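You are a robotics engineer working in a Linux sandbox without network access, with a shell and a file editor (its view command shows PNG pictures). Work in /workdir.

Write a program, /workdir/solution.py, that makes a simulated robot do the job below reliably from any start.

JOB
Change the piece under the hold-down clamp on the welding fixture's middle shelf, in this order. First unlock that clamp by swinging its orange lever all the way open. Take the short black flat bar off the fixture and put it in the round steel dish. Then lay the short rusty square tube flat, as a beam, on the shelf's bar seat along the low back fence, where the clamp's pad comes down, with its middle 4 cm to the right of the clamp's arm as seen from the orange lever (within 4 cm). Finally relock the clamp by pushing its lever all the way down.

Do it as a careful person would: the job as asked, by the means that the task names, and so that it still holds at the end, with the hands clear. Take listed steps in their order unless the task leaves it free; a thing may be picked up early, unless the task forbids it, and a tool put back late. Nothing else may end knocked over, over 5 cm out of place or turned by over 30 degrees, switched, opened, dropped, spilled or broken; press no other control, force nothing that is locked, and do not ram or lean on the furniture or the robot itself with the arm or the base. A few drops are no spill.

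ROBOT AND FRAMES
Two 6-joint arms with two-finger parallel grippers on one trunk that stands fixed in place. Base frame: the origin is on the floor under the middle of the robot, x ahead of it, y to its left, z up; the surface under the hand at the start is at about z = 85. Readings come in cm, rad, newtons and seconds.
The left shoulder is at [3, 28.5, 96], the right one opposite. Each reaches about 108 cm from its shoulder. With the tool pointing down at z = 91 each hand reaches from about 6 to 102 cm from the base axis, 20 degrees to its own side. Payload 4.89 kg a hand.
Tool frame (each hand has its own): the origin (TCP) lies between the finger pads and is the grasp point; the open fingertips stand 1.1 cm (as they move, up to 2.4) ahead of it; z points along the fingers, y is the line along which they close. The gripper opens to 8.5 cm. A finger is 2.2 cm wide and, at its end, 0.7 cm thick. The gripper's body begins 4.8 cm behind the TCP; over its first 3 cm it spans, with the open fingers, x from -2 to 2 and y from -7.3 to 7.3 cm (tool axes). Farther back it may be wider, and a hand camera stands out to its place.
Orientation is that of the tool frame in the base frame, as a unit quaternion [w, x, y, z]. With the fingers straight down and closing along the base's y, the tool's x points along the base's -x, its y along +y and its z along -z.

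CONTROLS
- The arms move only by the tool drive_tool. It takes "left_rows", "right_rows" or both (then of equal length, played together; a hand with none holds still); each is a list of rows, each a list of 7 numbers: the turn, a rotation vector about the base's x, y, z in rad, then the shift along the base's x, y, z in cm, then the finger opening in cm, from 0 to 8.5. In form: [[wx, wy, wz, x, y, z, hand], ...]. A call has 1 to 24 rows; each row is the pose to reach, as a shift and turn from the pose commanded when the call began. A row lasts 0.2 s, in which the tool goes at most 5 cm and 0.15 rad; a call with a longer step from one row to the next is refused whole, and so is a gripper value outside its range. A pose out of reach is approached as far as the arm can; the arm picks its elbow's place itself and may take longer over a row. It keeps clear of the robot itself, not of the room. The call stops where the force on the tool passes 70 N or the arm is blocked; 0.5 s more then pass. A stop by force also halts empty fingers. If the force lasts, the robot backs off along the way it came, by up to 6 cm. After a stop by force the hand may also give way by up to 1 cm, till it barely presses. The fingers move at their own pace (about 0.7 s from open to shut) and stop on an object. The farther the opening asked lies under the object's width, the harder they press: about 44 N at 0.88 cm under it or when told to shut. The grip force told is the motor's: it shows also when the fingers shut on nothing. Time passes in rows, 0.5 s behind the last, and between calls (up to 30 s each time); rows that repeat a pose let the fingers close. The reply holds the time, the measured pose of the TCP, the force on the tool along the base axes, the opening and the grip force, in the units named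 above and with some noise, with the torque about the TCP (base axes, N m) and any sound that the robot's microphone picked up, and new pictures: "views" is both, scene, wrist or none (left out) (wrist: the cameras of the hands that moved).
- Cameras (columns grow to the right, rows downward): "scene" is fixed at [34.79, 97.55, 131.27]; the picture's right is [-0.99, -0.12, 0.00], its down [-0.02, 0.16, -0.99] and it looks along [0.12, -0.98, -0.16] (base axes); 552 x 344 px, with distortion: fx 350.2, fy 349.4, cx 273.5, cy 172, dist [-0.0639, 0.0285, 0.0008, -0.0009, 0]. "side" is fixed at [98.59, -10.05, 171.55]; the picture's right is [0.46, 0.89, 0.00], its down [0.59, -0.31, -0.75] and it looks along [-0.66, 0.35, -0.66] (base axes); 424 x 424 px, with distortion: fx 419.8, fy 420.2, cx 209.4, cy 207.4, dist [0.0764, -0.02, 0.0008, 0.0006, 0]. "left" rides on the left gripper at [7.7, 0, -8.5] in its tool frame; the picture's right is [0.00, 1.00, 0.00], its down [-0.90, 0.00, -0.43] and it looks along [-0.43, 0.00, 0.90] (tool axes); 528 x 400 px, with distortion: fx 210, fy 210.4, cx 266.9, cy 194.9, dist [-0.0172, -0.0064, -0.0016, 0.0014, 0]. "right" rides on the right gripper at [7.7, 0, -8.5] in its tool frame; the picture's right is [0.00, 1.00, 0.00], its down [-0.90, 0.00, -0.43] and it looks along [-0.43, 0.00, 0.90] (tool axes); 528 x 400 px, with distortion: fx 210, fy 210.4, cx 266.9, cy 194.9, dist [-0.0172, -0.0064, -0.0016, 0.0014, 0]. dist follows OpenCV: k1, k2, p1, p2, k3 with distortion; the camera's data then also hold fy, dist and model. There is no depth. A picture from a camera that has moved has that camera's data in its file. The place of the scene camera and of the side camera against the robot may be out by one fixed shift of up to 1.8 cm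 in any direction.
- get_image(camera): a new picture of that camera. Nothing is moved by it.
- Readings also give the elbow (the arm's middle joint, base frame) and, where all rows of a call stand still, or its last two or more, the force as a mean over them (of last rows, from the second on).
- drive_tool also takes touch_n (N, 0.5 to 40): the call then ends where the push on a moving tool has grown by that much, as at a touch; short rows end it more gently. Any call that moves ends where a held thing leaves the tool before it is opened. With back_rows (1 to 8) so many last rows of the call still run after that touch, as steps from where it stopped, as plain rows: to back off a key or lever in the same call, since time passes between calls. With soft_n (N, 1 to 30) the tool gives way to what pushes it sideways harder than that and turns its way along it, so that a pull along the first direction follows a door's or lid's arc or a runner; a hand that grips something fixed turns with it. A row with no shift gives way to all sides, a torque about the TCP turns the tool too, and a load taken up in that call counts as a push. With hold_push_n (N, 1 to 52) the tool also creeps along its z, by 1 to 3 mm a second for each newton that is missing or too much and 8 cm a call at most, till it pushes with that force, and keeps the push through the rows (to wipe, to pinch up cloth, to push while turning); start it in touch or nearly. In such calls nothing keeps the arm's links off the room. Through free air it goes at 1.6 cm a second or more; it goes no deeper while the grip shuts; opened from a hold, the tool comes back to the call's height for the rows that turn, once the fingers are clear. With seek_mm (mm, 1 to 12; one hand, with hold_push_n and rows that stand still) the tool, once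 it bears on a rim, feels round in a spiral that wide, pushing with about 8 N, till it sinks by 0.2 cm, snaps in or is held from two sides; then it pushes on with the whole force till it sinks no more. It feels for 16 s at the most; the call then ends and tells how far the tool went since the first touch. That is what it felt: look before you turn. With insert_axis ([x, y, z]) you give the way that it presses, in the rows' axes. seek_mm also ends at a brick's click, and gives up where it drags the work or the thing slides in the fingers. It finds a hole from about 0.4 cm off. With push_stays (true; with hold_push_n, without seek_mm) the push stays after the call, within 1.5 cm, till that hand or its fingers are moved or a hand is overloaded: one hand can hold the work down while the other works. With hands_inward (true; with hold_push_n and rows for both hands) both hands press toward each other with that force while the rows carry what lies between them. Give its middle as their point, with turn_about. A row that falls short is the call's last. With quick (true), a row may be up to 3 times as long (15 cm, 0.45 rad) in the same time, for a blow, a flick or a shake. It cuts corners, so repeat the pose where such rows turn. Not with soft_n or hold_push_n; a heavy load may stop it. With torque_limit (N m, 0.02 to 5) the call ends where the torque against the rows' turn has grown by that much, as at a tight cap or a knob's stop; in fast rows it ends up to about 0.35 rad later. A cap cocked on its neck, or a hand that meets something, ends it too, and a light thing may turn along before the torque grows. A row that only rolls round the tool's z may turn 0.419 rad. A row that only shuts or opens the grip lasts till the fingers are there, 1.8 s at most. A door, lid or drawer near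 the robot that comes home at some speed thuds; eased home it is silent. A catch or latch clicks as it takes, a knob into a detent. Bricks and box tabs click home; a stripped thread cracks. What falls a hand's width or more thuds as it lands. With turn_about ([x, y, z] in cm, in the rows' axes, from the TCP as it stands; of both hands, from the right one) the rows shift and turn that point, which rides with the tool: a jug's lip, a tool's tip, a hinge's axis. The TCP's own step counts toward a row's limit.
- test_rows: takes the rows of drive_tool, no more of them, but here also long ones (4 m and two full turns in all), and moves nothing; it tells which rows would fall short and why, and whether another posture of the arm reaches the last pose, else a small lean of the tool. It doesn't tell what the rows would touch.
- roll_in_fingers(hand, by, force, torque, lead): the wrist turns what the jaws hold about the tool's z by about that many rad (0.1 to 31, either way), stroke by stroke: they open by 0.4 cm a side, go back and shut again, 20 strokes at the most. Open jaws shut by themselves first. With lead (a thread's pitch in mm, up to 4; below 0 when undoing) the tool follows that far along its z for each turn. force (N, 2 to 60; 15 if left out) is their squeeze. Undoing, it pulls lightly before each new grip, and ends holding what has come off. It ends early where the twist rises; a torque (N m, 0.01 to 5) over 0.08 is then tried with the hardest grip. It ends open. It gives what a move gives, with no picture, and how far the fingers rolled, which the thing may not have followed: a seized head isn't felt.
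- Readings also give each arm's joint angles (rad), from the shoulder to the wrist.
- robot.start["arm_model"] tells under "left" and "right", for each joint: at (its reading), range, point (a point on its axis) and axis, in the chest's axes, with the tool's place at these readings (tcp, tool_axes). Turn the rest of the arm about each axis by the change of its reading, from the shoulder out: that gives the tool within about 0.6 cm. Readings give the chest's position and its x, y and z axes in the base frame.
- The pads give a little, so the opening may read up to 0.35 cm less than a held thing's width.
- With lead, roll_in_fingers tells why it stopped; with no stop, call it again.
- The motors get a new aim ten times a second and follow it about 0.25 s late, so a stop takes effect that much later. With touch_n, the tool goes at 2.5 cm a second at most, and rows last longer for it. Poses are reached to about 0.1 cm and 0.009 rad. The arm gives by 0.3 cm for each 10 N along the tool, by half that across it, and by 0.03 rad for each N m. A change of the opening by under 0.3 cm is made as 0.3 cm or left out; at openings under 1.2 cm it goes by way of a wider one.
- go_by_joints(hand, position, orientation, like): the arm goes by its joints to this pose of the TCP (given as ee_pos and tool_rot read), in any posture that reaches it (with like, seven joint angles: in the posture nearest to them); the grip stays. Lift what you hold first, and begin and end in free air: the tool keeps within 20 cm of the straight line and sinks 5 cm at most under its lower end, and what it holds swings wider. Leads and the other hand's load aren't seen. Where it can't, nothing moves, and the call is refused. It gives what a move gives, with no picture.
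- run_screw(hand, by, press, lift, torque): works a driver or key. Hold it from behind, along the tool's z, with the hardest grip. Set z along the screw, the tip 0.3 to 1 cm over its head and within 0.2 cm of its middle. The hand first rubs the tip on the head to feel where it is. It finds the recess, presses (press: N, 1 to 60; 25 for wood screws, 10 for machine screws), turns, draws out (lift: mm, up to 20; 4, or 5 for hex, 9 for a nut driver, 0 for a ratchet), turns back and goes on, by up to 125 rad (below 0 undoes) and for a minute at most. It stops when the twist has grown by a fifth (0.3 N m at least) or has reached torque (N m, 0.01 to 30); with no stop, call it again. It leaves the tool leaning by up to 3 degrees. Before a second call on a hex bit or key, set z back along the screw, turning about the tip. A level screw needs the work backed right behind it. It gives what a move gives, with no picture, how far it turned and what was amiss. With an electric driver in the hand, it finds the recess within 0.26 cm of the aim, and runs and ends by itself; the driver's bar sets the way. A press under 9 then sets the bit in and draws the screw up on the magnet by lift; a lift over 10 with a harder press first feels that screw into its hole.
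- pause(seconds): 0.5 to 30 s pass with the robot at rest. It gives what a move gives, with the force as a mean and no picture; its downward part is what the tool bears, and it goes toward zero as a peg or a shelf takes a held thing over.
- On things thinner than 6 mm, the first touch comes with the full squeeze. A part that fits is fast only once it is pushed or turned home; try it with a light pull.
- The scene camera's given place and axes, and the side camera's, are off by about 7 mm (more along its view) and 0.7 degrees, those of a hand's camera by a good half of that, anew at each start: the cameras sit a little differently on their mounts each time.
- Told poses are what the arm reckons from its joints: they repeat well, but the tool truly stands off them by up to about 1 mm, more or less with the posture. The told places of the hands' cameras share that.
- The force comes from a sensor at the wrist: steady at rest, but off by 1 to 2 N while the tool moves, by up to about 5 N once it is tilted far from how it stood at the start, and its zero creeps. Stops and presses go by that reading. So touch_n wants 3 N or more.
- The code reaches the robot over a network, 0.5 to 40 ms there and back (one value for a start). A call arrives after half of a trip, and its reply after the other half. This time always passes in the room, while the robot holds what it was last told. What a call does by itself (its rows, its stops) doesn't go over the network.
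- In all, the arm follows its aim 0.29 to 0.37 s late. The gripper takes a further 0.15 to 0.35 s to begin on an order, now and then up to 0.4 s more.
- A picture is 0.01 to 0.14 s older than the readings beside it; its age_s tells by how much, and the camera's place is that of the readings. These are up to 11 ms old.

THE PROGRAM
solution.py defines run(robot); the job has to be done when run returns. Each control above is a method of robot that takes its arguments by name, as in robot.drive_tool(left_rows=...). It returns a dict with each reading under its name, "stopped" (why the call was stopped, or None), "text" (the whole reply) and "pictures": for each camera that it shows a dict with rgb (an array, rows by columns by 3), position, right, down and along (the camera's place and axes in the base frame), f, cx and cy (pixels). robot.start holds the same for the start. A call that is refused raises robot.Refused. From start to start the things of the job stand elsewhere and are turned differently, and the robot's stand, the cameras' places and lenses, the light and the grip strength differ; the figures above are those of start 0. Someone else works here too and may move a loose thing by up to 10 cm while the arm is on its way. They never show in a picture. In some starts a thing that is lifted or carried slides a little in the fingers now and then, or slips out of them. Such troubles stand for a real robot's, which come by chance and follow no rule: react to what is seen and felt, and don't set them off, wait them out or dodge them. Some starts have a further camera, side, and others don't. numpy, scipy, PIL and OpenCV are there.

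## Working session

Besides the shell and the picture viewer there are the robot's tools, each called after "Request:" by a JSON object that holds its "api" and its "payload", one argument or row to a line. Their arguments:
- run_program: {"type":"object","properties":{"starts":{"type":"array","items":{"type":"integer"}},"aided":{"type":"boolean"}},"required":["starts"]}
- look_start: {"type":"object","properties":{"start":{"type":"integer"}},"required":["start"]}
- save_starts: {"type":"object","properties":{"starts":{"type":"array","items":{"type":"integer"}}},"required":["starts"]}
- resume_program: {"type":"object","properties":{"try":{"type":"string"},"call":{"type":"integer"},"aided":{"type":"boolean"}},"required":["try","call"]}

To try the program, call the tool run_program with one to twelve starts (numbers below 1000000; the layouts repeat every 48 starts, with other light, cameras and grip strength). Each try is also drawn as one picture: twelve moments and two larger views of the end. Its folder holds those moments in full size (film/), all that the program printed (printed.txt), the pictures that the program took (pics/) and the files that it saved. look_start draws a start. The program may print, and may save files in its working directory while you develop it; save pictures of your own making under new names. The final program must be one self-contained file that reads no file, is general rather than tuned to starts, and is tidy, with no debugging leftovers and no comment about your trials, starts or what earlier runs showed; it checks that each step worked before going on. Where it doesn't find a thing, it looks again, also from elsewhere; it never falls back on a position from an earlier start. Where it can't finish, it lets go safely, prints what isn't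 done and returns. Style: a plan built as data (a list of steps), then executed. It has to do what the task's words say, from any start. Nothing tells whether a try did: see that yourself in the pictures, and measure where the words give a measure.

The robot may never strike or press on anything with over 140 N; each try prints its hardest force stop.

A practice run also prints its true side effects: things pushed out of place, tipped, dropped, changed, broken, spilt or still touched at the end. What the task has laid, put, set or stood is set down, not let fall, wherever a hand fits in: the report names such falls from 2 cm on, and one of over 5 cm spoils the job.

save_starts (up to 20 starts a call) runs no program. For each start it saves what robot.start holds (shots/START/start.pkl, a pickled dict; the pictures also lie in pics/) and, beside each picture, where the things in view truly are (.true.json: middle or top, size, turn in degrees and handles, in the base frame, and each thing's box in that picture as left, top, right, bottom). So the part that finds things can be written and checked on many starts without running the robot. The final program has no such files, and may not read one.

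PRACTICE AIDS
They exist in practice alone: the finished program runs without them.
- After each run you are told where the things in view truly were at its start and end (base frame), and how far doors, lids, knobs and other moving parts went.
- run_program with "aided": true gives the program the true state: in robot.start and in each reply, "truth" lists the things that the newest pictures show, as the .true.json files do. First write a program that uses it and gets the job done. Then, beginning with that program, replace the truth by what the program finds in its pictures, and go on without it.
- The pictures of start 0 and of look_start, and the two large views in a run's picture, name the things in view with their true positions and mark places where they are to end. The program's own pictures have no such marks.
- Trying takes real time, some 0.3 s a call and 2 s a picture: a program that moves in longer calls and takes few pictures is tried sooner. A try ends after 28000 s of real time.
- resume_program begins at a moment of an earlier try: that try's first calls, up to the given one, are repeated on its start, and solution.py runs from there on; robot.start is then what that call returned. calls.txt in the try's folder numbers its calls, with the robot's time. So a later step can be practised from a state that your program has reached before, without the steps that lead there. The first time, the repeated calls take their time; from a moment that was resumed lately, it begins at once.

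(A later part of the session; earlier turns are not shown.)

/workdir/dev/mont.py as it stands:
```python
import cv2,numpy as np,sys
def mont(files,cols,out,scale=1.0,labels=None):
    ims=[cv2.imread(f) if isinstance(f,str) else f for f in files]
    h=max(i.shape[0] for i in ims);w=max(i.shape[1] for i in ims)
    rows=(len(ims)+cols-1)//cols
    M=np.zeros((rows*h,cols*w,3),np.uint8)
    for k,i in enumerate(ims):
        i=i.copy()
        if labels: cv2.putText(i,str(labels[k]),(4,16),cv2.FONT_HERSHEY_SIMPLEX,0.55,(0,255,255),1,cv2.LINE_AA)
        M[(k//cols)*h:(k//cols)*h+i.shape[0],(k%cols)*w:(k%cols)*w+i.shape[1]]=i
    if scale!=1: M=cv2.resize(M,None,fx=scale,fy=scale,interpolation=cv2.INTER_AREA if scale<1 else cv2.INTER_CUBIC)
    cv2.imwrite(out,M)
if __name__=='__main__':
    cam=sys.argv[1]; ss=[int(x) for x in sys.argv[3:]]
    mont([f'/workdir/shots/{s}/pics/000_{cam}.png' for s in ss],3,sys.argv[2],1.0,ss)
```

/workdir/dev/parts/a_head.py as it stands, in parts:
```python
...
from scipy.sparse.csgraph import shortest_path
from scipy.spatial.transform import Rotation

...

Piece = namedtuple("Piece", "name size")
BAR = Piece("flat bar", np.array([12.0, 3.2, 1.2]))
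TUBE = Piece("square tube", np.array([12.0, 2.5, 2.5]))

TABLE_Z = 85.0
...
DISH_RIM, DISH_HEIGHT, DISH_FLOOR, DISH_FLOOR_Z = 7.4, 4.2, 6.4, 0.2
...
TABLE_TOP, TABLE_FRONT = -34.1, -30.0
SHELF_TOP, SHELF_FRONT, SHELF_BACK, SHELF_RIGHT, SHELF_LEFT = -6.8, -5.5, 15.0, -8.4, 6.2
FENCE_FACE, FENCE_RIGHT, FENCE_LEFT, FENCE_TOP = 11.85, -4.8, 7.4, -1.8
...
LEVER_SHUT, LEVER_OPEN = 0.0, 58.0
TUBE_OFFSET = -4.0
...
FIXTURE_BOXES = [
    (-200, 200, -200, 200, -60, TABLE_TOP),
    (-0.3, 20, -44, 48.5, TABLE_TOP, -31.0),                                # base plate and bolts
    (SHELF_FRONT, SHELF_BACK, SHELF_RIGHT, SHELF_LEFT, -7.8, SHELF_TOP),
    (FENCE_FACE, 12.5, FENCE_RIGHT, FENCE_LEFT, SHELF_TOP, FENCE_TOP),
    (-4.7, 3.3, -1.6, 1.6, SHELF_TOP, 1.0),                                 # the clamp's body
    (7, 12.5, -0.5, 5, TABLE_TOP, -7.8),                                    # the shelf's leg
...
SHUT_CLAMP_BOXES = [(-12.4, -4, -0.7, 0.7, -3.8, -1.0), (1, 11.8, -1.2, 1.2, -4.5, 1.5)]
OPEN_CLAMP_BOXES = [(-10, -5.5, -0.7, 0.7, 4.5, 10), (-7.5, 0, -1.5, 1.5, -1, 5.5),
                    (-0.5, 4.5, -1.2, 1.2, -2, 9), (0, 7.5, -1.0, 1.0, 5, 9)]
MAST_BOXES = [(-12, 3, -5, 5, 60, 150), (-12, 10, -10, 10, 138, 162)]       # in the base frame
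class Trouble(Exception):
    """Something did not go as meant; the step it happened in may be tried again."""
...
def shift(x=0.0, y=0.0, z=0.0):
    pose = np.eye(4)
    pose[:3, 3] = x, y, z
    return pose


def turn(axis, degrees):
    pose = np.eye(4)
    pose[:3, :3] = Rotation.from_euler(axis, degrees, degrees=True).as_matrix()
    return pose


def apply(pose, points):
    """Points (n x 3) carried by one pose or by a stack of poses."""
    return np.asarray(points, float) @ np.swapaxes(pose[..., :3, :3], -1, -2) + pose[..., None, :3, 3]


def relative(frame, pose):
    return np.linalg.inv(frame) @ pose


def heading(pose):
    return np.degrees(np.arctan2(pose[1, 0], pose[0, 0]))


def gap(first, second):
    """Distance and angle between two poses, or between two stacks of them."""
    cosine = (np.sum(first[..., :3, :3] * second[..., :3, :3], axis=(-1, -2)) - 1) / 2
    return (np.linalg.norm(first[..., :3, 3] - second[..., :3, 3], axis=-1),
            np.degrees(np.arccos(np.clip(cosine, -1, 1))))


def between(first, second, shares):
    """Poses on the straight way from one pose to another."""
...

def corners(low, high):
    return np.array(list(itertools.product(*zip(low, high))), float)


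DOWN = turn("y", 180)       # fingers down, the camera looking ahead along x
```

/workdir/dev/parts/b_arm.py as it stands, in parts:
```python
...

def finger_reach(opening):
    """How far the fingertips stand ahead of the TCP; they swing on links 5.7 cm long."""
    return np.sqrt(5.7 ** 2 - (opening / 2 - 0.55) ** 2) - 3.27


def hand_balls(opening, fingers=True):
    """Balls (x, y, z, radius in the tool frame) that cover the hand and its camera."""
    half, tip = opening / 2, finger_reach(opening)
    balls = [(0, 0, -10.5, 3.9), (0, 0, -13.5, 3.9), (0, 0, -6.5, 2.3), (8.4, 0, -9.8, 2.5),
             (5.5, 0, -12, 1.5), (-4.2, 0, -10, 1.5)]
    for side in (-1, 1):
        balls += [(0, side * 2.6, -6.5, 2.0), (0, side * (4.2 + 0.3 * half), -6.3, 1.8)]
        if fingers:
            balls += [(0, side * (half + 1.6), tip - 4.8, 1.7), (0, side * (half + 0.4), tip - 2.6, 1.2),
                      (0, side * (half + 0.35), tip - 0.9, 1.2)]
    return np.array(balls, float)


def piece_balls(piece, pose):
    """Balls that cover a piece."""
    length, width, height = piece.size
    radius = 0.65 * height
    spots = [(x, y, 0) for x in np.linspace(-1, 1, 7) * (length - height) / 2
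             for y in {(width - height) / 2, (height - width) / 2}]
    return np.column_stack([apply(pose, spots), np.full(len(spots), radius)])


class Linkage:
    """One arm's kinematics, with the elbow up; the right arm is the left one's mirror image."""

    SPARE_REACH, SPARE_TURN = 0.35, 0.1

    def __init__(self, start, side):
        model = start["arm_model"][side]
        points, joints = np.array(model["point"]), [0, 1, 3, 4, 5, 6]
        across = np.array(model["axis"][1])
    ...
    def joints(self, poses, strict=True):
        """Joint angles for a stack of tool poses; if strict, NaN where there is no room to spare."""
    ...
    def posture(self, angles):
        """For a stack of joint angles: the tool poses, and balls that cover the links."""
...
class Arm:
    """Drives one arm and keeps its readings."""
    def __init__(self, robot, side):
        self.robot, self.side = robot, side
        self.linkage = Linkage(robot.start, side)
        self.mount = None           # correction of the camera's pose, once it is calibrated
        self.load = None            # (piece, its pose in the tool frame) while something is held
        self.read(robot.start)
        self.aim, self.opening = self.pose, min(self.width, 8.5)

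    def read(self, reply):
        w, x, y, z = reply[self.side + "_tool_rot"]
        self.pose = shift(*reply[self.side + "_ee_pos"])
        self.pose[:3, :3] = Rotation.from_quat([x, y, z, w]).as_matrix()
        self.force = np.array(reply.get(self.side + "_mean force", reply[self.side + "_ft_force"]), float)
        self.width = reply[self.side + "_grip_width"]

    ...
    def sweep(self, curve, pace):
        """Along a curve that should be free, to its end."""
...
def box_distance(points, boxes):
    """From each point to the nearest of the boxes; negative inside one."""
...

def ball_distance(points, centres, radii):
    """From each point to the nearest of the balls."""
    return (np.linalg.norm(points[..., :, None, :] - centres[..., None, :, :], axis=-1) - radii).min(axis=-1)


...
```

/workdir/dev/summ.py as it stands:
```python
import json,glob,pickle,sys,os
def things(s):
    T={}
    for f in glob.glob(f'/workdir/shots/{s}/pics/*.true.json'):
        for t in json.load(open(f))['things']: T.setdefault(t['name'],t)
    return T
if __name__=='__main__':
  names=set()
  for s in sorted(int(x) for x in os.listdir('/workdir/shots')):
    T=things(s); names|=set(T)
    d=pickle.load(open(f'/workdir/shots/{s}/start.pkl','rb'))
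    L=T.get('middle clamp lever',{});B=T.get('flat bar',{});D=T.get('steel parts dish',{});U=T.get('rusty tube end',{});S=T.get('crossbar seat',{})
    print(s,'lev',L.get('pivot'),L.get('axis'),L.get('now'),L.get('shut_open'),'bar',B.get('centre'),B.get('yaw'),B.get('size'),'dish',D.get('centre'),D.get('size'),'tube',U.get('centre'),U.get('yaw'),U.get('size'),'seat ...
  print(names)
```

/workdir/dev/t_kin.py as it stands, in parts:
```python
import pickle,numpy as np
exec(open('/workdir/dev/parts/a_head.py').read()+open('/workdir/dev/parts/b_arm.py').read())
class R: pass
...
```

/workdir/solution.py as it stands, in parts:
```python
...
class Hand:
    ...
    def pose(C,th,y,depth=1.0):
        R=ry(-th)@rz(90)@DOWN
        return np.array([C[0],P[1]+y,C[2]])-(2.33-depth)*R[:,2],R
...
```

```bash
cd /workdir; python - <<'E'
import sys; sys.path.insert(0,'dev')
from summ import things
for k,v in things(0).items(): print(v)
E
cat runs/007_start3/printed.txt | head -40; python dev/summ.py | awk '{print}' | python -c "
import sys,re
for l in sys.stdin:
    m=re.match(r'(\d+) lev (\[.*?\]).*dish (\[.*?\]).*tube (\[.*?\]) (\S+)',l)
    if m: print(m.group(1),m.group(2),'dish',m.group(3),'tube',m.group(4),m.group(5))
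    else: print(l[:150])
"
```

```text
{'name': 'middle clamp lever', 'centre': [47.8, 18.8, 116.8], 'handles': [[45.4, 18.8, 116.4]], 'moves': 'turns', 'axis': [0.0, 1.0, 0.0], 'pivot': [54.9, 18.8, 119.1], 'now': -0.0, 'shut_open': [0.0, 58.0], 'box': [207, 203, 244, 239]}
{'name': 'flat bar', 'centre': [64.0, 15.0, 112.9], 'size': [12.0, 3.2, 1.2], 'yaw': -90.0, 'tilt': 0, 'foot_top_z': [112.3, 113.5], 'box': [212, 283, 278, 326]}
{'name': 'steel parts dish', 'centre': [38.0, -7.2, 87.1], 'size': [15.0, 14.6, 4.2], 'yaw': -80.0, 'tilt': 0, 'foot_top_z': [85.0, 89.2], 'box': [63, 303, 132, 344]}
{'name': 'rusty tube end', 'centre': [36.3, 14.8, 86.3], 'size': [12.0, 2.5, 2.5], 'yaw': -91.0, 'tilt': 0, 'foot_top_z': [85.0, 87.5], 'box': [159, 273, 204, 300]}
{'name': 'crossbar seat', 'top': [65.4, 20.1, 112.3], 'size': [50.4, 2.8], 'yaw': -90.0}
{'name': 'right clamp bar', 'centre': [61.3, -11.0, 138.7], 'moves': 'turns', 'axis': [0.0, 0.0, 1.0], 'pivot': [61.9, -15.5, 138.7], 'now': 0.0, 'shut_open': [-1.0, 82.0]}
{'name': 'right push clamp lever', 'centre': [64.7, -18.6, 133.5], 'handles': [[64.5, -19.4, 133.5]], 'moves': 'turns', 'axis': [0.0, 0.0, -1.0], 'pivot': [65.6, -14.9, 133.5], 'now': 0.0, 'shut_open': [0.0, 98.0]}
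{'name': 'middle clamp bar', 'centre': [61.4, 18.8, 118.2], 'moves': 'turns', 'axis': [0.0, -1.0, 0.0], 'pivot': [56.8, 18.8, 117.7], 'now': -0.0, 'shut_open': [-1.0, 82.0], 'box': [242, 237, 281, 294]}
{'name': 'left clamp bar', 'centre': [61.3, 51.2, 138.1], 'moves': 'turns', 'axis': [0.0, 0.0, -1.0], 'pivot': [61.9, 55.7, 138.1], 'now': 0.0, 'shut_open': [-1.0, 82.0], 'box': [412, 111, 421, 122]}
{'name': 'foot plate', 'centre': [65.9, -7.6, 104.8], 'size': [10.0, 10.0, 0.6], 'yaw': -90.0, 'tilt': 0, 'foot_top_z': [104.5, 105.1], 'box': [89, 358, 170, 427]}
{'name': 'left push clamp lever', 'centre': [62.1, 53.6, 133.6], 'handles': [[61.3, 53.4, 133.6]], 'moves': 'turns', 'axis': [0.0, 0.0, 1.0], 'pivot': [65.6, 55.1, 133.6], 'now': 98.0, 'shut_open': [0.0, 98.0]}
pre p [ 87.46   1.99 122.1 ] err [-0.04 -0.01 -0.08] f [1.8 1.3 0.5] t [-0.12  0.27 -0.13] w 5.0 ff 0.1 q [0.36  0.845 0.    0.407 1.829 1.765 1.864] clk 51.0
  STOP stopped in row 6 (left hand): the arm was blocked (forearm on something outside); the commanded pose is now the measured one short [ 2.15 -0.42 -5.13]
beside p [ 91.09   2.42 119.12] err [0. 0. 0.] f [ 2.5  0.8 -0.4] t [-0.05  0.3  -0.12] w 5.0 ff 0.0 q [0.34  0.925 0.    0.358 1.899 1.754 1.85 ] clk 53.6
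   TRUE {'name': 'flat bar', 'centre': [94.0, 10.0, 112.9], 'size': [12.0, 3.2, 1.2], 'yaw': -90.0, 'tilt': 0, 'foot_top_z': [112.3, 113.5]}
  STOP stopped in row 23 (left hand): the force on the tool changed by as much as was asked; the commanded pose now lies on the row's line, as far along as the tool got short [ 0.23  0.39 -0.66]
edge p [ 92.92   4.51 114.85] err [0. 0. 0.] f [ 1.9 -0.1  1. ] t [-0.1   0.37 -0.09] w 5.0 ff 0.2 q [0.307 0.908 0.    0.503 2.03  1.737 1.826] clk 58.8
edge y -8.190000000000001
pinched p [ 92.68   4.35 115.45] err [-0.24 -0.01  0.6 ] f [-1.   0.2  7.4] t [-0.01  0.13 -0.1 ] w 0.0 ff 24.1 q [0.311 0.901 0.    0.504 2.032 1.74  1.826] clk 62.2
   TRUE {'name': 'flat bar', 'centre': [94.8, 10.1, 112.9], 'size': [12.0, 3.2, 1.2], 'yaw': -80.0, 'tilt': 0, 'foot_top_z': [112.3, 113.5]}
dragged out p [ 92.84   1.43 115.01] err [-0.08  0.07  0.16] f [1.  2.6 3.5] t [-0.1   0.27 -0.15] w 0.0 ff 23.6 q [0.344 0.984 0.    0.353 1.953 1.759 1.854] clk 63.9
   TRUE {'name': 'flat bar', 'centre': [94.5, 8.0, 113.1], 'size': [12.0, 3.2, 1.2], 'yaw': -73.0, 'tilt': 5, 'foot_top_z': [112.0, 114.3]}
dragged in p [ 89.54   1.41 114.9 ] err [-0.08  0.05  0.05] f [2.2 1.  0.6] t [-0.07  0.35 -0.12] w 0.0 ff 23.6 q [0.358 0.84  0.    0.625 2.079 1.766 1.866] clk 65.6
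   TRUE {'name': 'flat bar', 'centre': [94.5, 8.0, 112.9], 'size': [12.0, 3.2, 1.2], 'yaw': -73.0, 'tilt': 0, 'foot_top_z': [112.3, 113.5]}
open p [ 89.53   1.4  114.89] err [-0.09  0.04  0.04] f [2.4 1.1 0.8] t [-0.08  0.38 -0.13] w 5.04 ff 0.1 q [0.358 0.84  0.    0.623 2.077 1.766 1.866] clk 68.0
   TRUE {'name': 'flat bar', 'centre': [94.5, 8.0, 112.9], 'size': [12.0, 3.2, 1.2], 'yaw': -73.0, 'tilt': 0, 'foot_top_z': [112.3, 113.5]}
  STOP None short [ 1.53  0.69 -0.21]
again p [ 92.39   3.31 114.31] err [0. 0. 0.] f [ 0.8 -0.1  1.1] t [ 0.04  0.2  -0.02] w 5.04 ff 0.0 q [0.316 1.073 0.    0.124 1.698 1.717 1.848] clk 69.9
gripped p [ 92.22   2.97 114.83] err [-0.17 -0.34  0.52] f [ 0.6 -5.4  7.6] t [-0.14  0.27 -0.15] w 0.0 ff 23.9 q [0.318 1.093 0.    0.073 1.672 1.71  1.848] clk 72.5
   TRUE {'name': 'flat bar', 'centre': [94.4, 7.6, 114.3], 'size': [12.0, 3.2, 1.2], 'yaw': -78.0, 'tilt': 32, 'foot_top_z': [110.5, 118.1]}
lifted p [ 91.37   3.23 115.83] err [-0.02 -0.08  0.02] f [ 1.4  1.3 -0.2] t [-0.12  0.18 -0.12] w 0.0 ff 23.8 q [0.319 1.04  0.    0.148 1.686 1.716 1.854] clk 73.8
   TRUE {'name': 'flat bar', 'centre': [94.9, 7.9, 112.9], 'size': [12.0, 3.2, 1.2], 'yaw': -92.0, 'tilt': 0, 'foot_top_z': [112.3, 113.5]}
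   TRUE {'name': 'flat bar', 'centre': [94.9, 7.9, 112.9], 'size': [12.0, 3.2, 1.2], 'yaw': -92.0, 'tilt': 0, 'foot_top_z': [112.3, 113.5]}
0 [54.9, 18.8, 119.1] dish [38.0, -7.2, 87.1] tube [36.3, 14.8, 86.3] -91.0
1 [54.9, 13.8, 119.1] dish [33.0, -8.5, 87.1] tube [40.8, 18.6, 86.3] -148.0
2 [64.9, 23.8, 119.1] dish [45.1, -18.6, 87.1] tube [51.7, 12.7, 86.3] -15.0
3 [84.9, 13.8, 119.1] dish [65.4, -9.2, 87.1] tube [70.4, 14.7, 86.3] 80.0
4 [54.9, 23.8, 119.1] dish [37.7, -11.4, 87.1] tube [41.6, 8.0, 86.3] -75.0
5 [74.9, 13.8, 119.1] dish [58.5, -32.0, 87.1] tube [58.1, 19.5, 86.3] 162.0
6 [79.9, 18.8, 119.1] dish [57.2, -27.5, 87.1] tube [60.8, 24.1, 86.3] -89.0
7 [54.9, 23.8, 119.1] dish [39.3, -21.0, 87.1] tube [38.5, 31.3, 86.3] 36.0
8 [49.9, 23.8, 119.1] dish [32.7, -20.9, 87.1] tube [30.9, 17.7, 86.3] -72.0
9 [59.9, 18.8, 119.1] dish [38.5, -14.8, 87.1] tube [34.2, 17.8, 86.3] -63.0
10 [49.9, 18.8, 119.1] dish [30.4, -18.5, 87.1] tube [22.9, 2.0, 86.3] -95.0
11 [69.9, 18.8, 119.1] dish [48.8, -27.9, 87.1] tube [53.5, 26.1, 86.3] -64.0
12 [69.9, 18.8, 119.1] dish [47.5, -29.3, 87.1] tube [46.7, 21.8, 86.3] -128.0
13 [69.9, 8.8, 119.1] dish [49.9, -9.3, 87.1] tube [52.6, 17.2, 86.3] 0.0
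14 [54.9, 13.8, 119.1] dish [31.8, -18.3, 87.1] tube [32.2, 7.5, 86.3] -148.0
15 [69.9, 18.8, 119.1] dish [53.0, -17.4, 87.1] tube [54.5, 22.0, 86.3] -49.0
16 [54.9, 23.8, 119.1] dish [37.6, -8.2, 87.1] tube [29.8, 14.7, 86.3] 153.0
17 [49.9, 23.8, 119.1] dish [26.5, -24.4, 87.1] tube [38.9, 1.9, 86.3] -116.0
18 [79.9, 28.8, 119.1] dish [58.7, -14.7, 87.1] tube [60.1, 21.8, 86.3] 63.0
19 [59.9, 28.8, 119.1] dish [36.2, -18.6, 87.1] tube [39.8, 8.1, 86.3] 10.0
20 [54.9, 13.8, 119.1] dish [33.4, -11.8, 87.1] tube [41.6, 19.0, 86.3] 24.0
21 [49.9, 18.8, 119.1] dish [32.4, -9.9, 87.1] tube [24.5, 4.9, 86.3] 171.0
22 [69.9, 18.8, 119.1] dish [48.6, -24.6, 87.1] tube [49.8, 24.0, 86.3] -68.0
23 [64.9, 23.8, 119.1] dish [47.1, -17.2, 87.1] tube [51.2, 22.0, 86.3] 157.0
24 [49.9, 18.8, 119.1] dish [28.0, -20.9, 87.1] tube [32.6, 8.8, 86.3] 45.0
25 [54.9, 23.8, 119.1] dish [36.5, -25.0, 87.1] tube [38.7, 4.6, 86.3] -178.0
26 [54.9, 23.8, 119.1] dish [32.7, -11.6, 87.1] tube [41.9, 15.2, 86.3] -141.0
27 [49.9, 18.8, 119.1] dish [29.3, -20.4, 87.1] tube [27.5, 8.3, 86.3] -102.0
28 [79.9, 18.8, 119.1] dish [60.8, -23.8, 87.1] tube [60.1, 5.1, 86.3] 63.0
29 [64.9, 13.8, 119.1] dish [41.2, -15.9, 87.1] tube [51.4, 4.4, 86.3] 80.0
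30 [49.9, 18.8, 119.1] dish [31.9, -11.4, 87.1] tube [30.1, 13.4, 86.3] 147.0
31 [54.9, 23.8, 119.1] dish [38.7, -17.4, 87.1] tube [40.0, 2.2, 86.3] 167.0
32 [49.9, 18.8, 119.1] dish [27.1, -26.6, 87.1] tube [33.5, 9.5, 86.3] 162.0
33 [54.9, 18.8, 119.1] dish [37.4, -16.0, 87.1] tube [38.1, 9.8, 86.3] -142.0
34 [49.9, 18.8, 119.1] dish [28.0, -5.0, 87.1] tube [37.3, 28.1, 86.3] 143.0
35 [59.9, 18.8, 119.1] dish [39.4, -22.1, 87.1] tube [35.9, 19.5, 86.3] -111.0
36 [54.9, 13.8, 119.1] dish [32.9, -17.6, 87.1] tube [44.6, 12.0, 86.3] 78.0
37 [49.9, 8.8, 119.1] dish [27.6, -15.0, 87.1] tube [31.3, 11.9, 86.3] 36.0
38 [54.9, 18.8, 119.1] dish [36.2, -12.8, 87.1] tube [29.7, 19.1, 86.3] 61.0
39 [49.9, 18.8, 119.1] dish [31.7, -22.0, 87.1] tube [30.5, 16.5, 86.3] -115.0
40 [84.9, 13.8, 119.1] dish [66.3, -23.9, 87.1] tube [73.7, 21.9, 86.3] -89.0
41 [54.9, 23.8, 119.1] dish [34.3, -23.7, 87.1] tube [40.7, 24.0, 86.3] -55.0
42 [54.9, 23.8, 119.1] dish [37.5, -19.3, 87.1] tube [38.4, 14.0, 86.3] -15.0
43 [69.9, 18.8, 119.1] dish [50.9, -16.2, 87.1] tube [54.0, 7.8, 86.3] -38.0
44 [54.9, 13.8, 119.1] dish [34.7, -17.2, 87.1] tube [33.3, 10.1, 86.3] -59.0
45 [49.9, 18.8, 119.1] dish [32.2, -14.1, 87.1] tube [24.4, 27.2, 86.3] 80.0
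46 [79.9, 18.8, 119.1] dish [62.4, -18.2, 87.1] tube [59.4, 19.9, 86.3] -9.0
47 [49.9, 18.8, 119.1] dish [32.3, -25.7, 87.1] tube [39.2, 10.7, 86.3] 107.0
48 [54.9, 18.8, 119.1] dish [38.0, -7.2, 87.1] tube [36.3, 14.8, 86.3] -90.0
49 [54.9, 13.8, 119.1] dish [33.0, -8.5, 87.1] tube [40.8, 18.6, 86.3] -148.0
50 [64.9, 23.8, 119.1] dish [45.1, -18.6, 87.1] tube [51.7, 12.7, 86.3] -15.0
51 [84.9, 13.8, 119.1] dish [65.4, -9.2, 87.1] tube [70.4, 14.7, 86.3] 80.0
96 [54.9, 18.8, 119.1] dish [38.0, -7.2, 87.1] tube [36.3, 14.8, 86.3] -91.0
97 [54.9, 13.8, 119.1] dish [33.0, -8.5, 87.1] tube [40.8, 18.6, 86.3] -148.0
{'left clamp lever', 'right clamp lever', 'foot plate', 'left push clamp plunger', 'middle clamp lever', 'flat bar', 'right push clamp lever', 'left p
```

```bash
cd /workdir; python - <<'E'
import sys; sys.path.insert(0,'dev')
from mont import mont
import glob
f=sorted(glob.glob('runs/004_start0/pics/*_left.png'))[1:]
mont(f[:9],3,'dev/m1.png',1.0,[x[-12:] for x in f[:9]])
E
```

```text
(no output)
```

View /workdir/dev/m1.png

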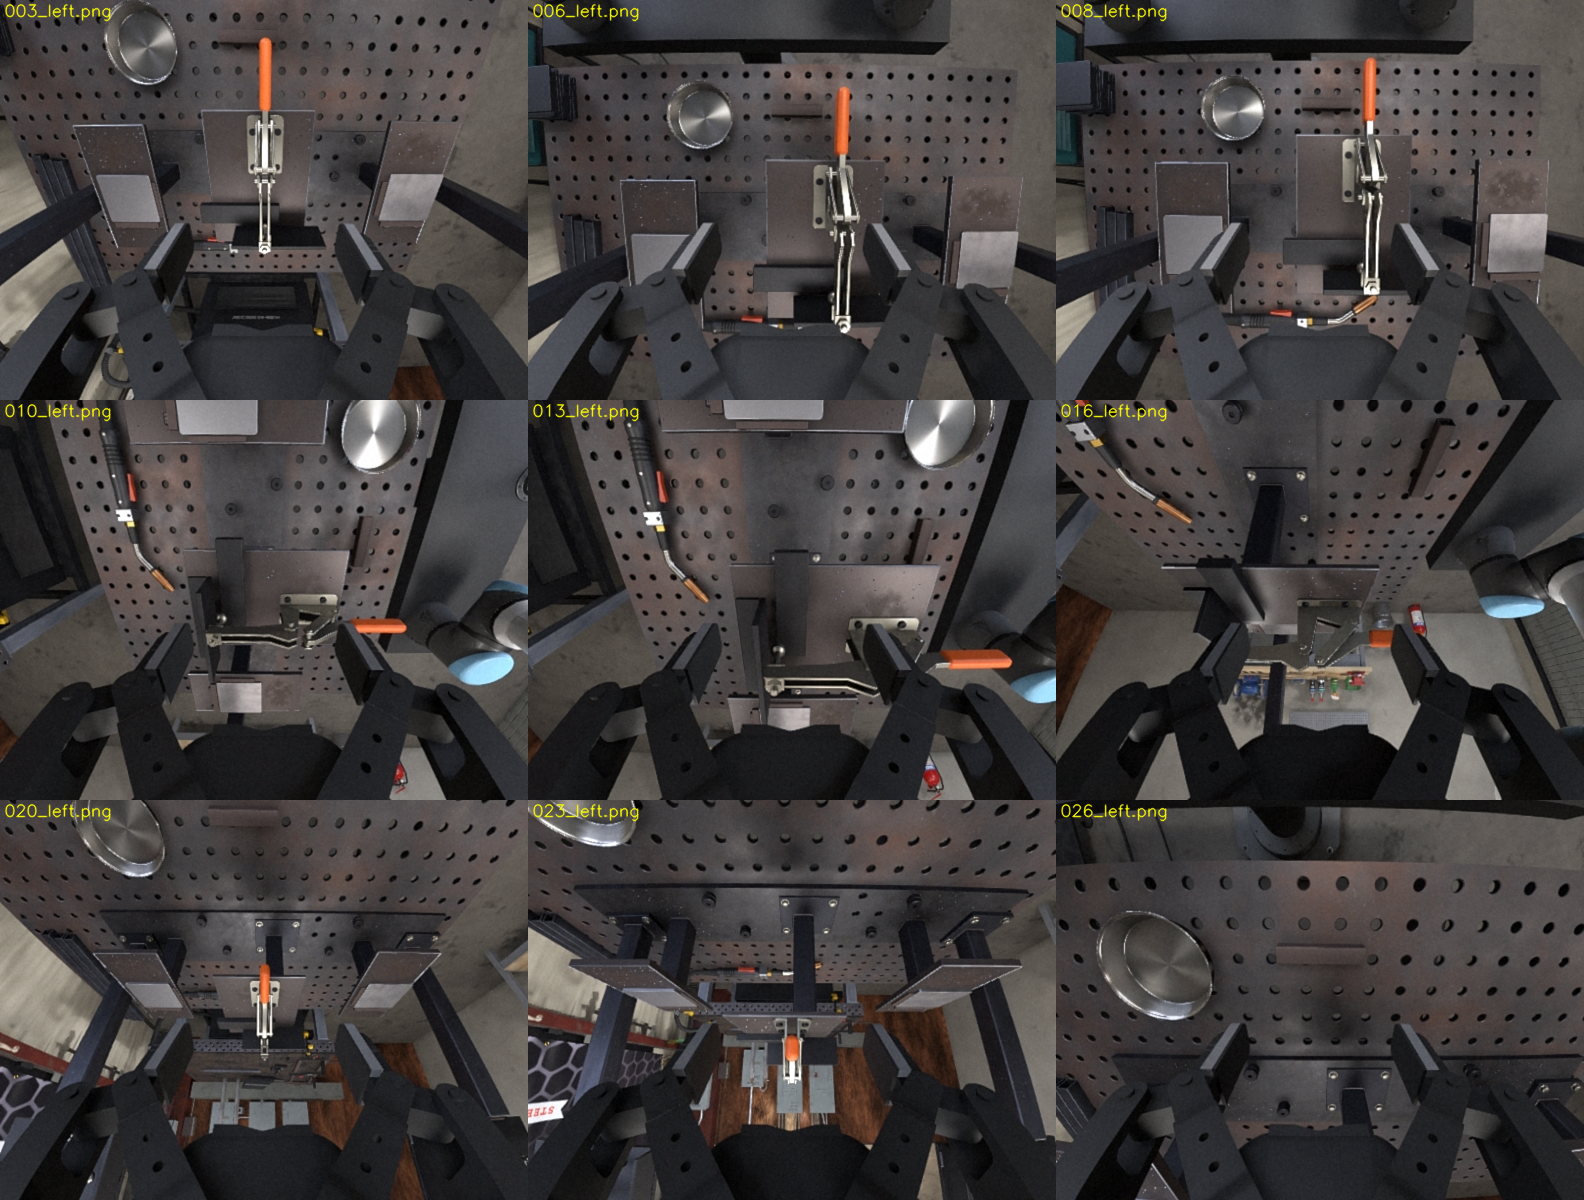

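```bash
cd /workdir; python - <<'E'
p='dev/parts/a_head.py'; s=open(p).read()
s=s.replace('''Piece = namedtuple("Piece", "name size")
BAR = Piece("flat bar", np.array([12.0, 3.2, 1.2]))
TUBE = Piece("square tube", np.array([12.0, 2.5, 2.5]))
''','''Piece = namedtuple("Piece", "name size pose")
BAR = Piece("flat bar", np.array([12.0, 3.2, 1.2]), None)
TUBE = Piece("square tube", np.array([12.0, 2.5, 2.5]), None)
''')
s=s.replace('''    (SHELF_FRONT, SHELF_BACK, SHELF_RIGHT, SHELF_LEFT, -7.8, SHELF_TOP),
    (FENCE_FACE, 12.5, FENCE_RIGHT, FENCE_LEFT, SHELF_TOP, FENCE_TOP),
''','''    (SHELF_FRONT, SHELF_BACK, SHELF_RIGHT - 0.25, SHELF_LEFT, -7.8, SHELF_TOP),
    (FENCE_FACE, 12.5, FENCE_RIGHT - 0.7, FENCE_LEFT, SHELF_TOP, FENCE_TOP),
''')
s=s.replace('''def corners(low, high):
    return np.array(list(itertools.product(*zip(low, high))), float)
''','''def corners(piece):
    return apply(piece.pose, list(itertools.product(*zip(-piece.size / 2, piece.size / 2))))


def resting(piece, pose, floor):
    """The pose, raised or lowered until the piece's lowest corner is at the height floor."""
    return shift(z=floor - corners(piece._replace(pose=pose))[:, 2].min()) @ pose
''')
open(p,'w').write(s)

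p='dev/parts/b_arm.py'; s=open(p).read()
old=s[s.index("def hand_balls"):s.index("class Linkage")]
new='''def hand_balls(opening, fingers=True):
    """Balls (x, y, z, radius in the tool frame) that cover the hand and its camera."""
    half, tip = opening / 2, finger_reach(opening)
    balls = [(0, 0, -10.5, 3.9), (0, 0, -13.5, 3.9), (0, 0, -6.5, 2.3), (8.4, 0, -9.8, 2.5),
             (5.5, 0, -12, 1.5), (-4.2, 0, -10, 1.5)]
    for side in (-1, 1):
        balls += [(0, side * 2.6, -6.5, 2.0), (0, side * (4.2 + 0.3 * half), -6.3, 1.8)]
        if fingers:
            balls += [(0, side * (half + 1.5), tip - 5.0, 1.6)]
            balls += [(x, side * (half + 0.35), tip - z, 0.35)
                      for x in (-0.8, 0, 0.8) for z in (0.3, 1.1, 1.9, 2.7, 3.5)]
    return np.array(balls, float)


def piece_balls(piece):
    """Balls that cover a piece."""
    length, width, height = piece.size
    spots = [(x, y, 0) for x in np.linspace(-1, 1, 7) * (length - height) / 2
             for y in {(width - height) / 2, (height - width) / 2}]
    return np.column_stack([apply(piece.pose, spots), np.full(len(spots), 0.65 * height)])


'''
s=s.replace(old,new)
s=s.replace('''        self.load = None            # (piece, its pose in the tool frame) while something is held
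''','''        self.load = None            # the piece held, with its pose in the tool frame
        self.home = shift(*HOME * self.linkage.sign) @ DOWN
''')
s=s.replace('''def finger_reach(opening):''','''HOME = np.array([24.0, 46.0, 134.0])        # where the left hand waits; the right one opposite
FINGER_HALF_WIDTH = 1.1


def finger_reach(opening):''')
s=s[:s.index("def ball_distance")]+'''def ball_distance(points, balls):
    """From each point to the nearest of the balls."""
    return (cdist(points.reshape(-1, 3), balls[:, :3]) - balls[:, 3]).min(axis=1).reshape(points.shape[:-1])


class Room:
    """What stands around the arms, and ways between it.  One arm works while the other is home."""

    MARGIN = 3.0

    def __init__(self, arms):
        self.arms = arms
        self.clamp = None           # the clamp's frame
        self.lever = LEVER_SHUT     # the lever's angle; None while it is not known
        self.dish = None            # the pose of the dish's foot
        self.pieces = {}            # the pieces that lie somewhere, by name

    def local(self, pose):
        return relative(self.clamp, pose)

    def boxes(self):
        return (FIXTURE_BOXES + (SHUT_CLAMP_BOXES if self.lever != LEVER_OPEN else [])
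                + (OPEN_CLAMP_BOXES if self.lever != LEVER_SHUT else []))

    def fixture_distance(self, points, boxes=None):
        return box_distance(apply(np.linalg.inv(self.clamp), points), boxes or self.boxes())

    def loose_balls(self, skip=None):
        balls = [piece_balls(piece) for piece in self.pieces.values() if piece.name != skip]
        if self.dish is not None:
            ring = np.linspace(0, 2 * np.pi, 40, endpoint=False)
            for radius, height in ((DISH_FLOOR + 0.6, 1.2), (DISH_FLOOR + 0.8, 2.4), (DISH_RIM, DISH_HEIGHT - 0.4)):
                spots = np.column_stack([np.cos(ring), np.sin(ring), 0 * ring]) * radius + [0, 0, height]
                balls.append(np.column_stack([apply(self.dish, spots), np.full(len(ring), 0.5)]))
        return np.vstack(balls + [np.empty((0, 4))])

    def waiting_balls(self, arm):
        """Balls round the other arm as it stands at home."""
        other = self.arms[arm is self.arms[0]]
        _, centres, radii = other.linkage.posture(other.linkage.joints(other.home[None]))
        hand = hand_balls(8.5)
        return np.column_stack([np.vstack([centres[0], apply(other.home, hand[:, :3])]),
                                np.concatenate([radii, hand[:, 3]]) + 2])

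    def clearance(self, arm, angles, opening=None, load=None, fingers=True, skip=None, boxes=None):
        """For each set of joint angles the least free space round the arm; -100 if out of reach."""
        result, valid = np.full(len(angles), -100.0), ~np.isnan(angles).any(axis=1)
        if not valid.any():
            return result
        poses, links, link_radii = arm.linkage.posture(angles[valid])
        carried = hand_balls(max(arm.width, arm.opening) if opening is None else opening, fingers)
        if load is not None:
            carried = np.vstack([carried, piece_balls(load)])
        hand, inner = apply(poses, carried[:, :3]), Linkage.INNER_BALLS
        own = np.linalg.norm(hand[:, :, None] - links[:, None, :inner], axis=-1) - link_radii[:inner]
        points, radii = np.hstack([links, hand])[:, 3:], np.concatenate([link_radii, carried[:, 3]])[3:]
        free = np.minimum(box_distance(points, MAST_BOXES),
                          ball_distance(points, np.vstack([self.loose_balls(skip), self.waiting_balls(arm)])))
        if self.clamp is not None:
            free = np.minimum(free, self.fixture_distance(points, boxes))
        result[valid] = np.minimum((free - radii).min(axis=1), (own.min(axis=2) - carried[:, 3]).min(axis=1))
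        return result

    def free_at(self, arm, poses, **hand):
        return self.clearance(arm, arm.linkage.joints(np.asarray(poses)), **hand)

    def free_along(self, arm, poses, **hand):
        """The least clearance on straight ways through the tool poses."""
        way = [poses[0][None]] + [between(a, b, np.linspace(0, 1, int(gap(a, b)[0] / 2.0) + 2)[1:])
                                  for a, b in zip(poses, poses[1:])]
        angles = arm.linkage.joints(np.concatenate(way))
        if np.isnan(angles).any() or np.abs(np.diff(angles, axis=0)).max(initial=0) > 1.0:
            return -100.0
        return self.clearance(arm, angles, **hand).min()

    def route(self, arm, target):
        """Joint angles of a free way from where the arm is to the target, or None."""
        ends = [arm.aim, target]
        vias = [shift(x, y, z) @ end for end in ends
                for x, y, z in itertools.product((0, -7, -16), (0, -10, 10), (0, 8, 18, -10)) if x or y or z]
        vias += [end @ shift(z=-back) for end in ends for back in (5, 10, 20)]
        for share, x, z in itertools.product((0.25, 0.5, 0.75), (0, -12), (0, 12)):
            vias.append(shift(x, 0, z) @ between(*ends, [share])[0])
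        nodes = arm.linkage.joints(np.array(ends + vias))
        nodes[0] = arm.linkage.joints(arm.aim[None], strict=False)[0]
        free = self.clearance(arm, nodes, load=arm.load)
        if free[1] < 0:
            return None
        keep = np.flatnonzero((free > self.MARGIN) | (np.arange(len(nodes)) < 2))
        nodes, needed = nodes[keep], np.minimum(free[keep], self.MARGIN) - 0.3
        costs = np.linalg.norm((nodes[:, None] - nodes) * JOINT_WEIGHTS, axis=-1) + 0.3
        checked = set()
        for _ in range(400):
            _, before = shortest_path(costs, indices=0, return_predecessors=True)
            if before[1] < 0:
                return None
            way = [1]
            while way[-1] != 0:
                way.append(before[way[-1]])
            for a, b in zip(way, way[1:]):
                if (a, b) not in checked:
                    shares = np.linspace(0, 1, int(costs[a, b] * 10) + 3)[:, None]
                    angles = nodes[a] + shares * (nodes[b] - nodes[a])
                    if self.clearance(arm, angles, load=arm.load).min() < min(needed[a], needed[b]):
                        costs[a, b] = costs[b, a] = 0
                        break
                    checked.add((a, b))
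            else:
                return nodes[way[::-1]]
        return None

    def travel(self, arm, target):
        """Moves the hand through free air to the target, once the other arm is home."""
        other = self.arms[arm is self.arms[0]]
        if target is not arm.home and gap(other.pose, other.home)[0] > 2:
            self.travel(other, other.home)
        way = self.route(arm, target)
        if way is None:
            raise Trouble(f"there is no free way for the {arm.side} arm")
        for a, b in zip(way, way[1:]):
            arm.sweep(lambda shares: arm.linkage.posture(a + shares[:, None] * (b - a))[0],
                      3.0 if arm.load else 4.0)
'''
s=s.replace("FINGER_HALF_WIDTH = 1.1\n","FINGER_HALF_WIDTH = 1.1\nJOINT_WEIGHTS = np.array([3, 3, 2, 1, 1, 0.6])      # how far the hand goes for a turn of each joint\n")
open(p,'w').write(s)
p='dev/parts/a_head.py'; s=open(p).read()
s=s.replace("from scipy.spatial.transform","from scipy.spatial.distance import cdist\nfrom scipy.spatial.transform")
open(p,'w').write(s)
E
cat > dev/parts/d_moves.py <<'E'


# ------------------------------------------------------------------ choosing how to move a piece

Hold = namedtuple("Hold", "cost grip width")        # grip: the tool's pose in the piece's frame
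Move = namedtuple("Move", "cost arm hold spot")     # spot: the piece's pose at the end

TAKING_GAP, LEAVING_GAP = 2.2, 1.0      # how much wider than a piece the fingers open round it


def make_hold(piece, end, roll, along, lean, short=None):
    """A grip along cm from the middle, leaning in over that end, the tips short of the far face."""
    width, depth = piece.size[1:] if roll % 180 == 0 else piece.size[:0:-1]
    if short is None:
        short = 0.9 if depth > 3 else 0.2
    angle = np.radians(lean)
    rise = finger_reach(width) * np.cos(angle) + FINGER_HALF_WIDTH * abs(np.sin(angle)) + short - depth / 2
    grip = turn("z", end) @ turn("x", roll) @ shift(-along, 0, rise) @ turn("y", -lean) @ DOWN
    return Hold(0.6 * abs(along) + abs(lean) * (0.3 if depth < 2 else 0.08), grip, width)


def holds(piece):
    """The grips that will carry a piece, the firmest first."""
    return sorted((make_hold(piece, *choice) for choice in itertools.product(
        (0, 180), (0, 90, 180, 270), (0, 1.5, 2.5, 3, 3.5, 4, 4.5, 5, -3, -4.5), (0, 10, 20, 30, -10, -20, -35))),
        key=lambda hold: hold.cost)


class Planner:
    """Finds an arm, a grip and a place for the next move of a piece."""

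    def __init__(self, room):
        self.room = room

    def on_shelf(self, pose):
        return self.room.local(pose)[2, 3] > SHELF_TOP - 3

    def way_in(self, tool, loaded):
        """Tool poses from free air to the pose in which a piece is taken or left."""
        if not self.on_shelf(tool):
            offsets = [(0, 0, 9)]
        elif loaded:
            offsets = [(-1.5, -7, 3), (-0.9, 0, 2.2)]
        elif tool[2, 2] > -0.5:
            offsets = [(-2, -6, 0)]
        else:
            offsets = [(0, 0, 7)]
        clamp = self.room.clamp
        return [clamp @ shift(*offset) @ self.room.local(tool) for offset in offsets] + [tool]

    def room_for(self, arm, piece, tools, openings):
        """For tool poses at a piece: the free space round arm and wrist, or -100 if they will not do."""
        free = self.room.free_at(arm, tools, opening=max(openings), fingers=False, skip=piece.name)
        free[free < 1.0] = -100
        for opening in openings:
            left = np.flatnonzero(free > 0)
            free[left[self.room.free_at(arm, tools[left], opening=opening, skip=piece.name) < 0.03]] = -100
        return free

    def can_enter(self, arm, piece, hold, tool, opening):
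        """Whether the hand can come and go there, both empty and with the piece."""
        load = piece._replace(pose=np.linalg.inv(hold.grip))
        for loaded, width, carried in ((False, opening, None), (True, hold.width, load)):
            way = self.way_in(tool, loaded)
            if (self.room.free_along(arm, way, opening=width, skip=piece.name) < 0
                    or self.room.free_along(arm, way, opening=width, skip=piece.name, fingers=False) < 1.0
                    or self.room.free_at(arm, way[:1], opening=width, load=carried, skip=piece.name)[0] < 1.5):
                return False
        return True

    def best_spot(self, arm, piece, hold, spots, start):
        """The cheapest of the spots (cost, pose) to leave a piece on that is held so, or None."""
        costs, poses = np.array([cost for cost, _ in spots]), np.array([pose for _, pose in spots])
        tools = poses @ hold.grip
        free = self.room_for(arm, piece, tools, (hold.width, hold.width + LEAVING_GAP))
        turning = arm.linkage.joints(tools) - arm.linkage.joints(start[None], strict=False)
        costs = costs + 0.3 * np.linalg.norm(turning * JOINT_WEIGHTS, axis=1) + 0.5 * np.maximum(4 - free, 0)
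        for index in sorted(np.flatnonzero(free > 0), key=costs.__getitem__)[:6]:
            if self.can_enter(arm, piece, hold, tools[index], hold.width + LEAVING_GAP):
                return Move(costs[index], arm, hold, poses[index])
        return None

    def best_move(self, piece, spots):
        """The cheapest way to carry a piece to one of the spots, or None."""
        best, choices = None, holds(piece)
        tools = np.array([piece.pose @ hold.grip for hold in choices])
        for arm, extra in zip(self.room.arms, (0.0, 3.0)):
            for width in {hold.width for hold in choices}:
                fitting = np.flatnonzero([hold.width == width for hold in choices] & (tools[:, 2, 2] < 0.1))
                free = self.room_for(arm, piece, tools[fitting], (width, width + TAKING_GAP))
                for index, space in zip(fitting[free > 0], free[free > 0]):
                    hold = choices[index]
                    cost = extra + hold.cost + 0.5 * max(4 - space, 0)
                    if best is not None and cost >= best.cost:
                        continue
                    move = self.best_spot(arm, piece, hold, spots, tools[index])
                    if (move is not None and (best is None or cost + move.cost < best.cost)
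                            and self.can_enter(arm, piece, hold, tools[index], width + TAKING_GAP)):
                        best = move._replace(cost=cost + move.cost)
        return best

    def best_slide(self, piece, spot):
        """A pinch on the end that overhangs the shelf, to slide the piece to the spot; or None."""
        choices = [make_hold(piece, end, roll, along, lean, short=-0.2) for along, lean, end, roll in
                   itertools.product(np.arange(4.0, 7.05, 0.1), (20, 26), (0, 180), (0, 90, 180, 270))]
        starts, ends = (np.array([pose @ hold.grip for hold in choices]) for pose in (piece.pose, spot))
        for arm in self.room.arms:
            for index in np.flatnonzero((np.abs(starts[:, 2, 2]) < 0.2) & (self.room.local(starts)[:, 0, 2] > 0.5)):
                hold = choices[index]
                openings = (hold.width, hold.width + TAKING_GAP)
                if (np.all(self.room_for(arm, piece, np.array([starts[index], ends[index]]), openings) > 0)
                        and self.can_enter(arm, piece, hold, starts[index], openings[1])):
                    return Move(0.0, arm, hold, spot)
        return None

    def dish_spots(self, piece):
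        floor = self.room.dish[2, 3] + DISH_FLOOR_Z
        return [(0.0, resting(piece, self.room.dish @ turn("z", yaw) @ turn("x", roll), floor))
                for yaw in range(0, 360, 15) for roll in (0, 180)]

    def seat(self, piece, offset=TUBE_OFFSET):
        """The piece's pose on the seat, that far along the fence from the clamp's arm."""
        width, height = piece.size[1:]
        return self.room.clamp @ shift(FENCE_FACE - 0.12 - width / 2, offset, SHELF_TOP + height / 2) @ turn("z", 90)

    def seat_spots(self, piece):
        """On the seat; or, for a hand that cannot get over it, short of it, to be slid on."""
        return [(cost, self.seat(piece, offset) @ turn("z", end) @ turn("x", roll))
                for cost, offset in ((0.0, TUBE_OFFSET), (6.0, TUBE_OFFSET - 2.2))
                for end in (0, 180) for roll in (0, 90, 180, 270)]

    def table_spots(self, piece):
        """Free places on the table; a bar held by its flat faces is left leaning, to tip flat."""
        others, spots = self.room.loose_balls(skip=piece.name), []
        rolls = (0, 90, 180, 270) if piece.size[1] == piece.size[2] else (0, 60, 120, 180, 240, 300)
        for x, y in itertools.product((-19, -14), range(-36, 25, 6)):
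            place = self.room.clamp @ shift(x, y, TABLE_TOP)
            space = ball_distance(place[None, :3, 3], others)[0] if len(others) else 20.0
            if space > 10:
                spots.append((0.3 * max(15 - space, 0) + 0.03 * abs(y + 12) + 0.1 * abs(x + 19), place))
        return [(cost, resting(piece, place @ turn("z", yaw) @ turn("x", roll), place[2, 3]))
                for cost, place in sorted(spots, key=lambda spot: spot[0])[:4]
                for yaw in range(0, 360, 45) for roll in rolls]
E
cat > dev/t_plan.py <<'E'
import pickle,numpy as np,sys,time
sys.path.insert(0,'/workdir/dev')
from summ import things
exec(''.join(open('/workdir/dev/parts/'+f).read() for f in('a_head.py','b_arm.py','d_moves.py')))
class R: pass
def setup(s):
    r=R(); r.start=pickle.load(open(f'/workdir/shots/{s}/start.pkl','rb')); T=things(s)
    arms=[Arm(r,'left'),Arm(r,'right')]; room=Room(arms); room.clamp=shift(*T['middle clamp lever']['pivot']); room.lever=LEVER_OPEN
    c=T['steel parts dish']['centre']; room.dish=shift(c[0],c[1],85)
    t=T['rusty tube end']; room.pieces[TUBE.name]=TUBE._replace(pose=shift(*t['centre'][:2],86.25)@turn('z',t['yaw']))
    room.pieces[BAR.name]=BAR._replace(pose=room.clamp@shift(9.1,-3.8,-6.2)@turn('z',90))
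    return room,Planner(room)
def d(m,piece,room):
    if m is None: return 'NONE'
    g=m.hold.grip; t=room.local(piece.pose@g); e=room.local(m.spot@g)
    return f"{m.arm.side} c{m.cost:.1f} w{m.hold.width} al{g[0,3]:.1f} z{np.round(t[:3,2],2)}->{np.round(e[:3,2],2)} at{np.round(room.local(m.spot)[:3,3],1)}"
if __name__=='__main__':
  for s in [int(a) for a in sys.argv[1:]] or range(48):
    room,P=setup(s); t0=time.time(); bar=room.pieces[BAR.name]; print('#',s,room.clamp[:2,3])
    m=P.best_move(bar,P.dish_spots(bar)); print('  bar->dish',d(m,bar,room),f'{time.time()-t0:.1f}s')
    if m is None:
        m=P.best_move(bar,P.table_spots(bar)); print('  bar->table',d(m,bar,room),f'{time.time()-t0:.1f}s')
        if m is None:
            m=P.best_slide(bar,shift(0,-3,0)@bar.pose); print('  slide',d(m,bar,room),f'{time.time()-t0:.1f}s')
            bar=bar._replace(pose=shift(0,-3,0)@bar.pose)
            m=P.best_move(bar,P.table_spots(bar)); print('  bar->table',d(m,bar,room),f'{time.time()-t0:.1f}s')
        if m:
            bar=bar._replace(pose=shift(*m.spot[:2,3],85.6)@turn('z',heading(m.spot))); room.pieces[BAR.name]=bar
            m=P.best_move(bar,P.dish_spots(bar)); print('  bar->dish',d(m,bar,room),f'{time.time()-t0:.1f}s')
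    if m: room.pieces[BAR.name]=bar._replace(pose=m.spot)
    tube=room.pieces[TUBE.name]
    m=P.best_move(tube,P.seat_spots(tube)); print('  tube->seat',d(m,tube,room),f'{time.time()-t0:.1f}s')
    if m and room.local(m.spot)[1,3]<-5:
        tube=tube._replace(pose=P.seat(tube,-6.2)); m=P.best_slide(tube,P.seat(tube,-4.2)); print('  slide',d(m,tube,room),f'{time.time()-t0:.1f}s')
E
python dev/t_plan.py 0 2 11 13 5 3 37 17
```

```text
# 0 [54.9 18.8]
  bar->dish NONE 0.4s
  bar->table NONE 1.1s
  slide NONE 1.5s
  bar->table NONE 2.9s
  tube->seat NONE 3.8s
# 2 [64.9 23.8]
  bar->dish NONE 0.4s
  bar->table NONE 1.1s
  slide NONE 1.5s
  bar->table NONE 3.3s
  tube->seat NONE 3.8s
# 11 [69.9 18.8]
  bar->dish NONE 0.2s
  bar->table NONE 0.5s
  slide NONE 0.9s
  bar->table NONE 1.8s
  tube->seat NONE 2.6s
# 13 [69.9  8.8]
  bar->dish NONE 0.1s
  bar->table NONE 0.2s
  slide NONE 0.7s
  bar->table NONE 1.0s
  tube->seat NONE 1.6s
# 5 [74.9 13.8]
  bar->dish NONE 0.1s
  bar->table NONE 0.1s
  slide NONE 0.7s
  bar->table NONE 1.1s
  tube->seat NONE 1.6s
# 3 [84.9 13.8]
  bar->dish NONE 0.1s
  bar->table NONE 0.1s
  slide NONE 0.6s
  bar->table NONE 0.8s
  tube->seat NONE 1.4s
# 37 [49.9  8.8]
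  bar->dish NONE 0.4s
  bar->table NONE 1.3s
  slide NONE 1.5s
  bar->table NONE 3.2s
  tube->seat NONE 4.1s
# 17 [49.9 23.8]
  bar->dish NONE 0.8s
  bar->table NONE 1.6s
  slide NONE 1.9s
  bar->table NONE 3.6s
  tube->seat NONE 4.2s
```

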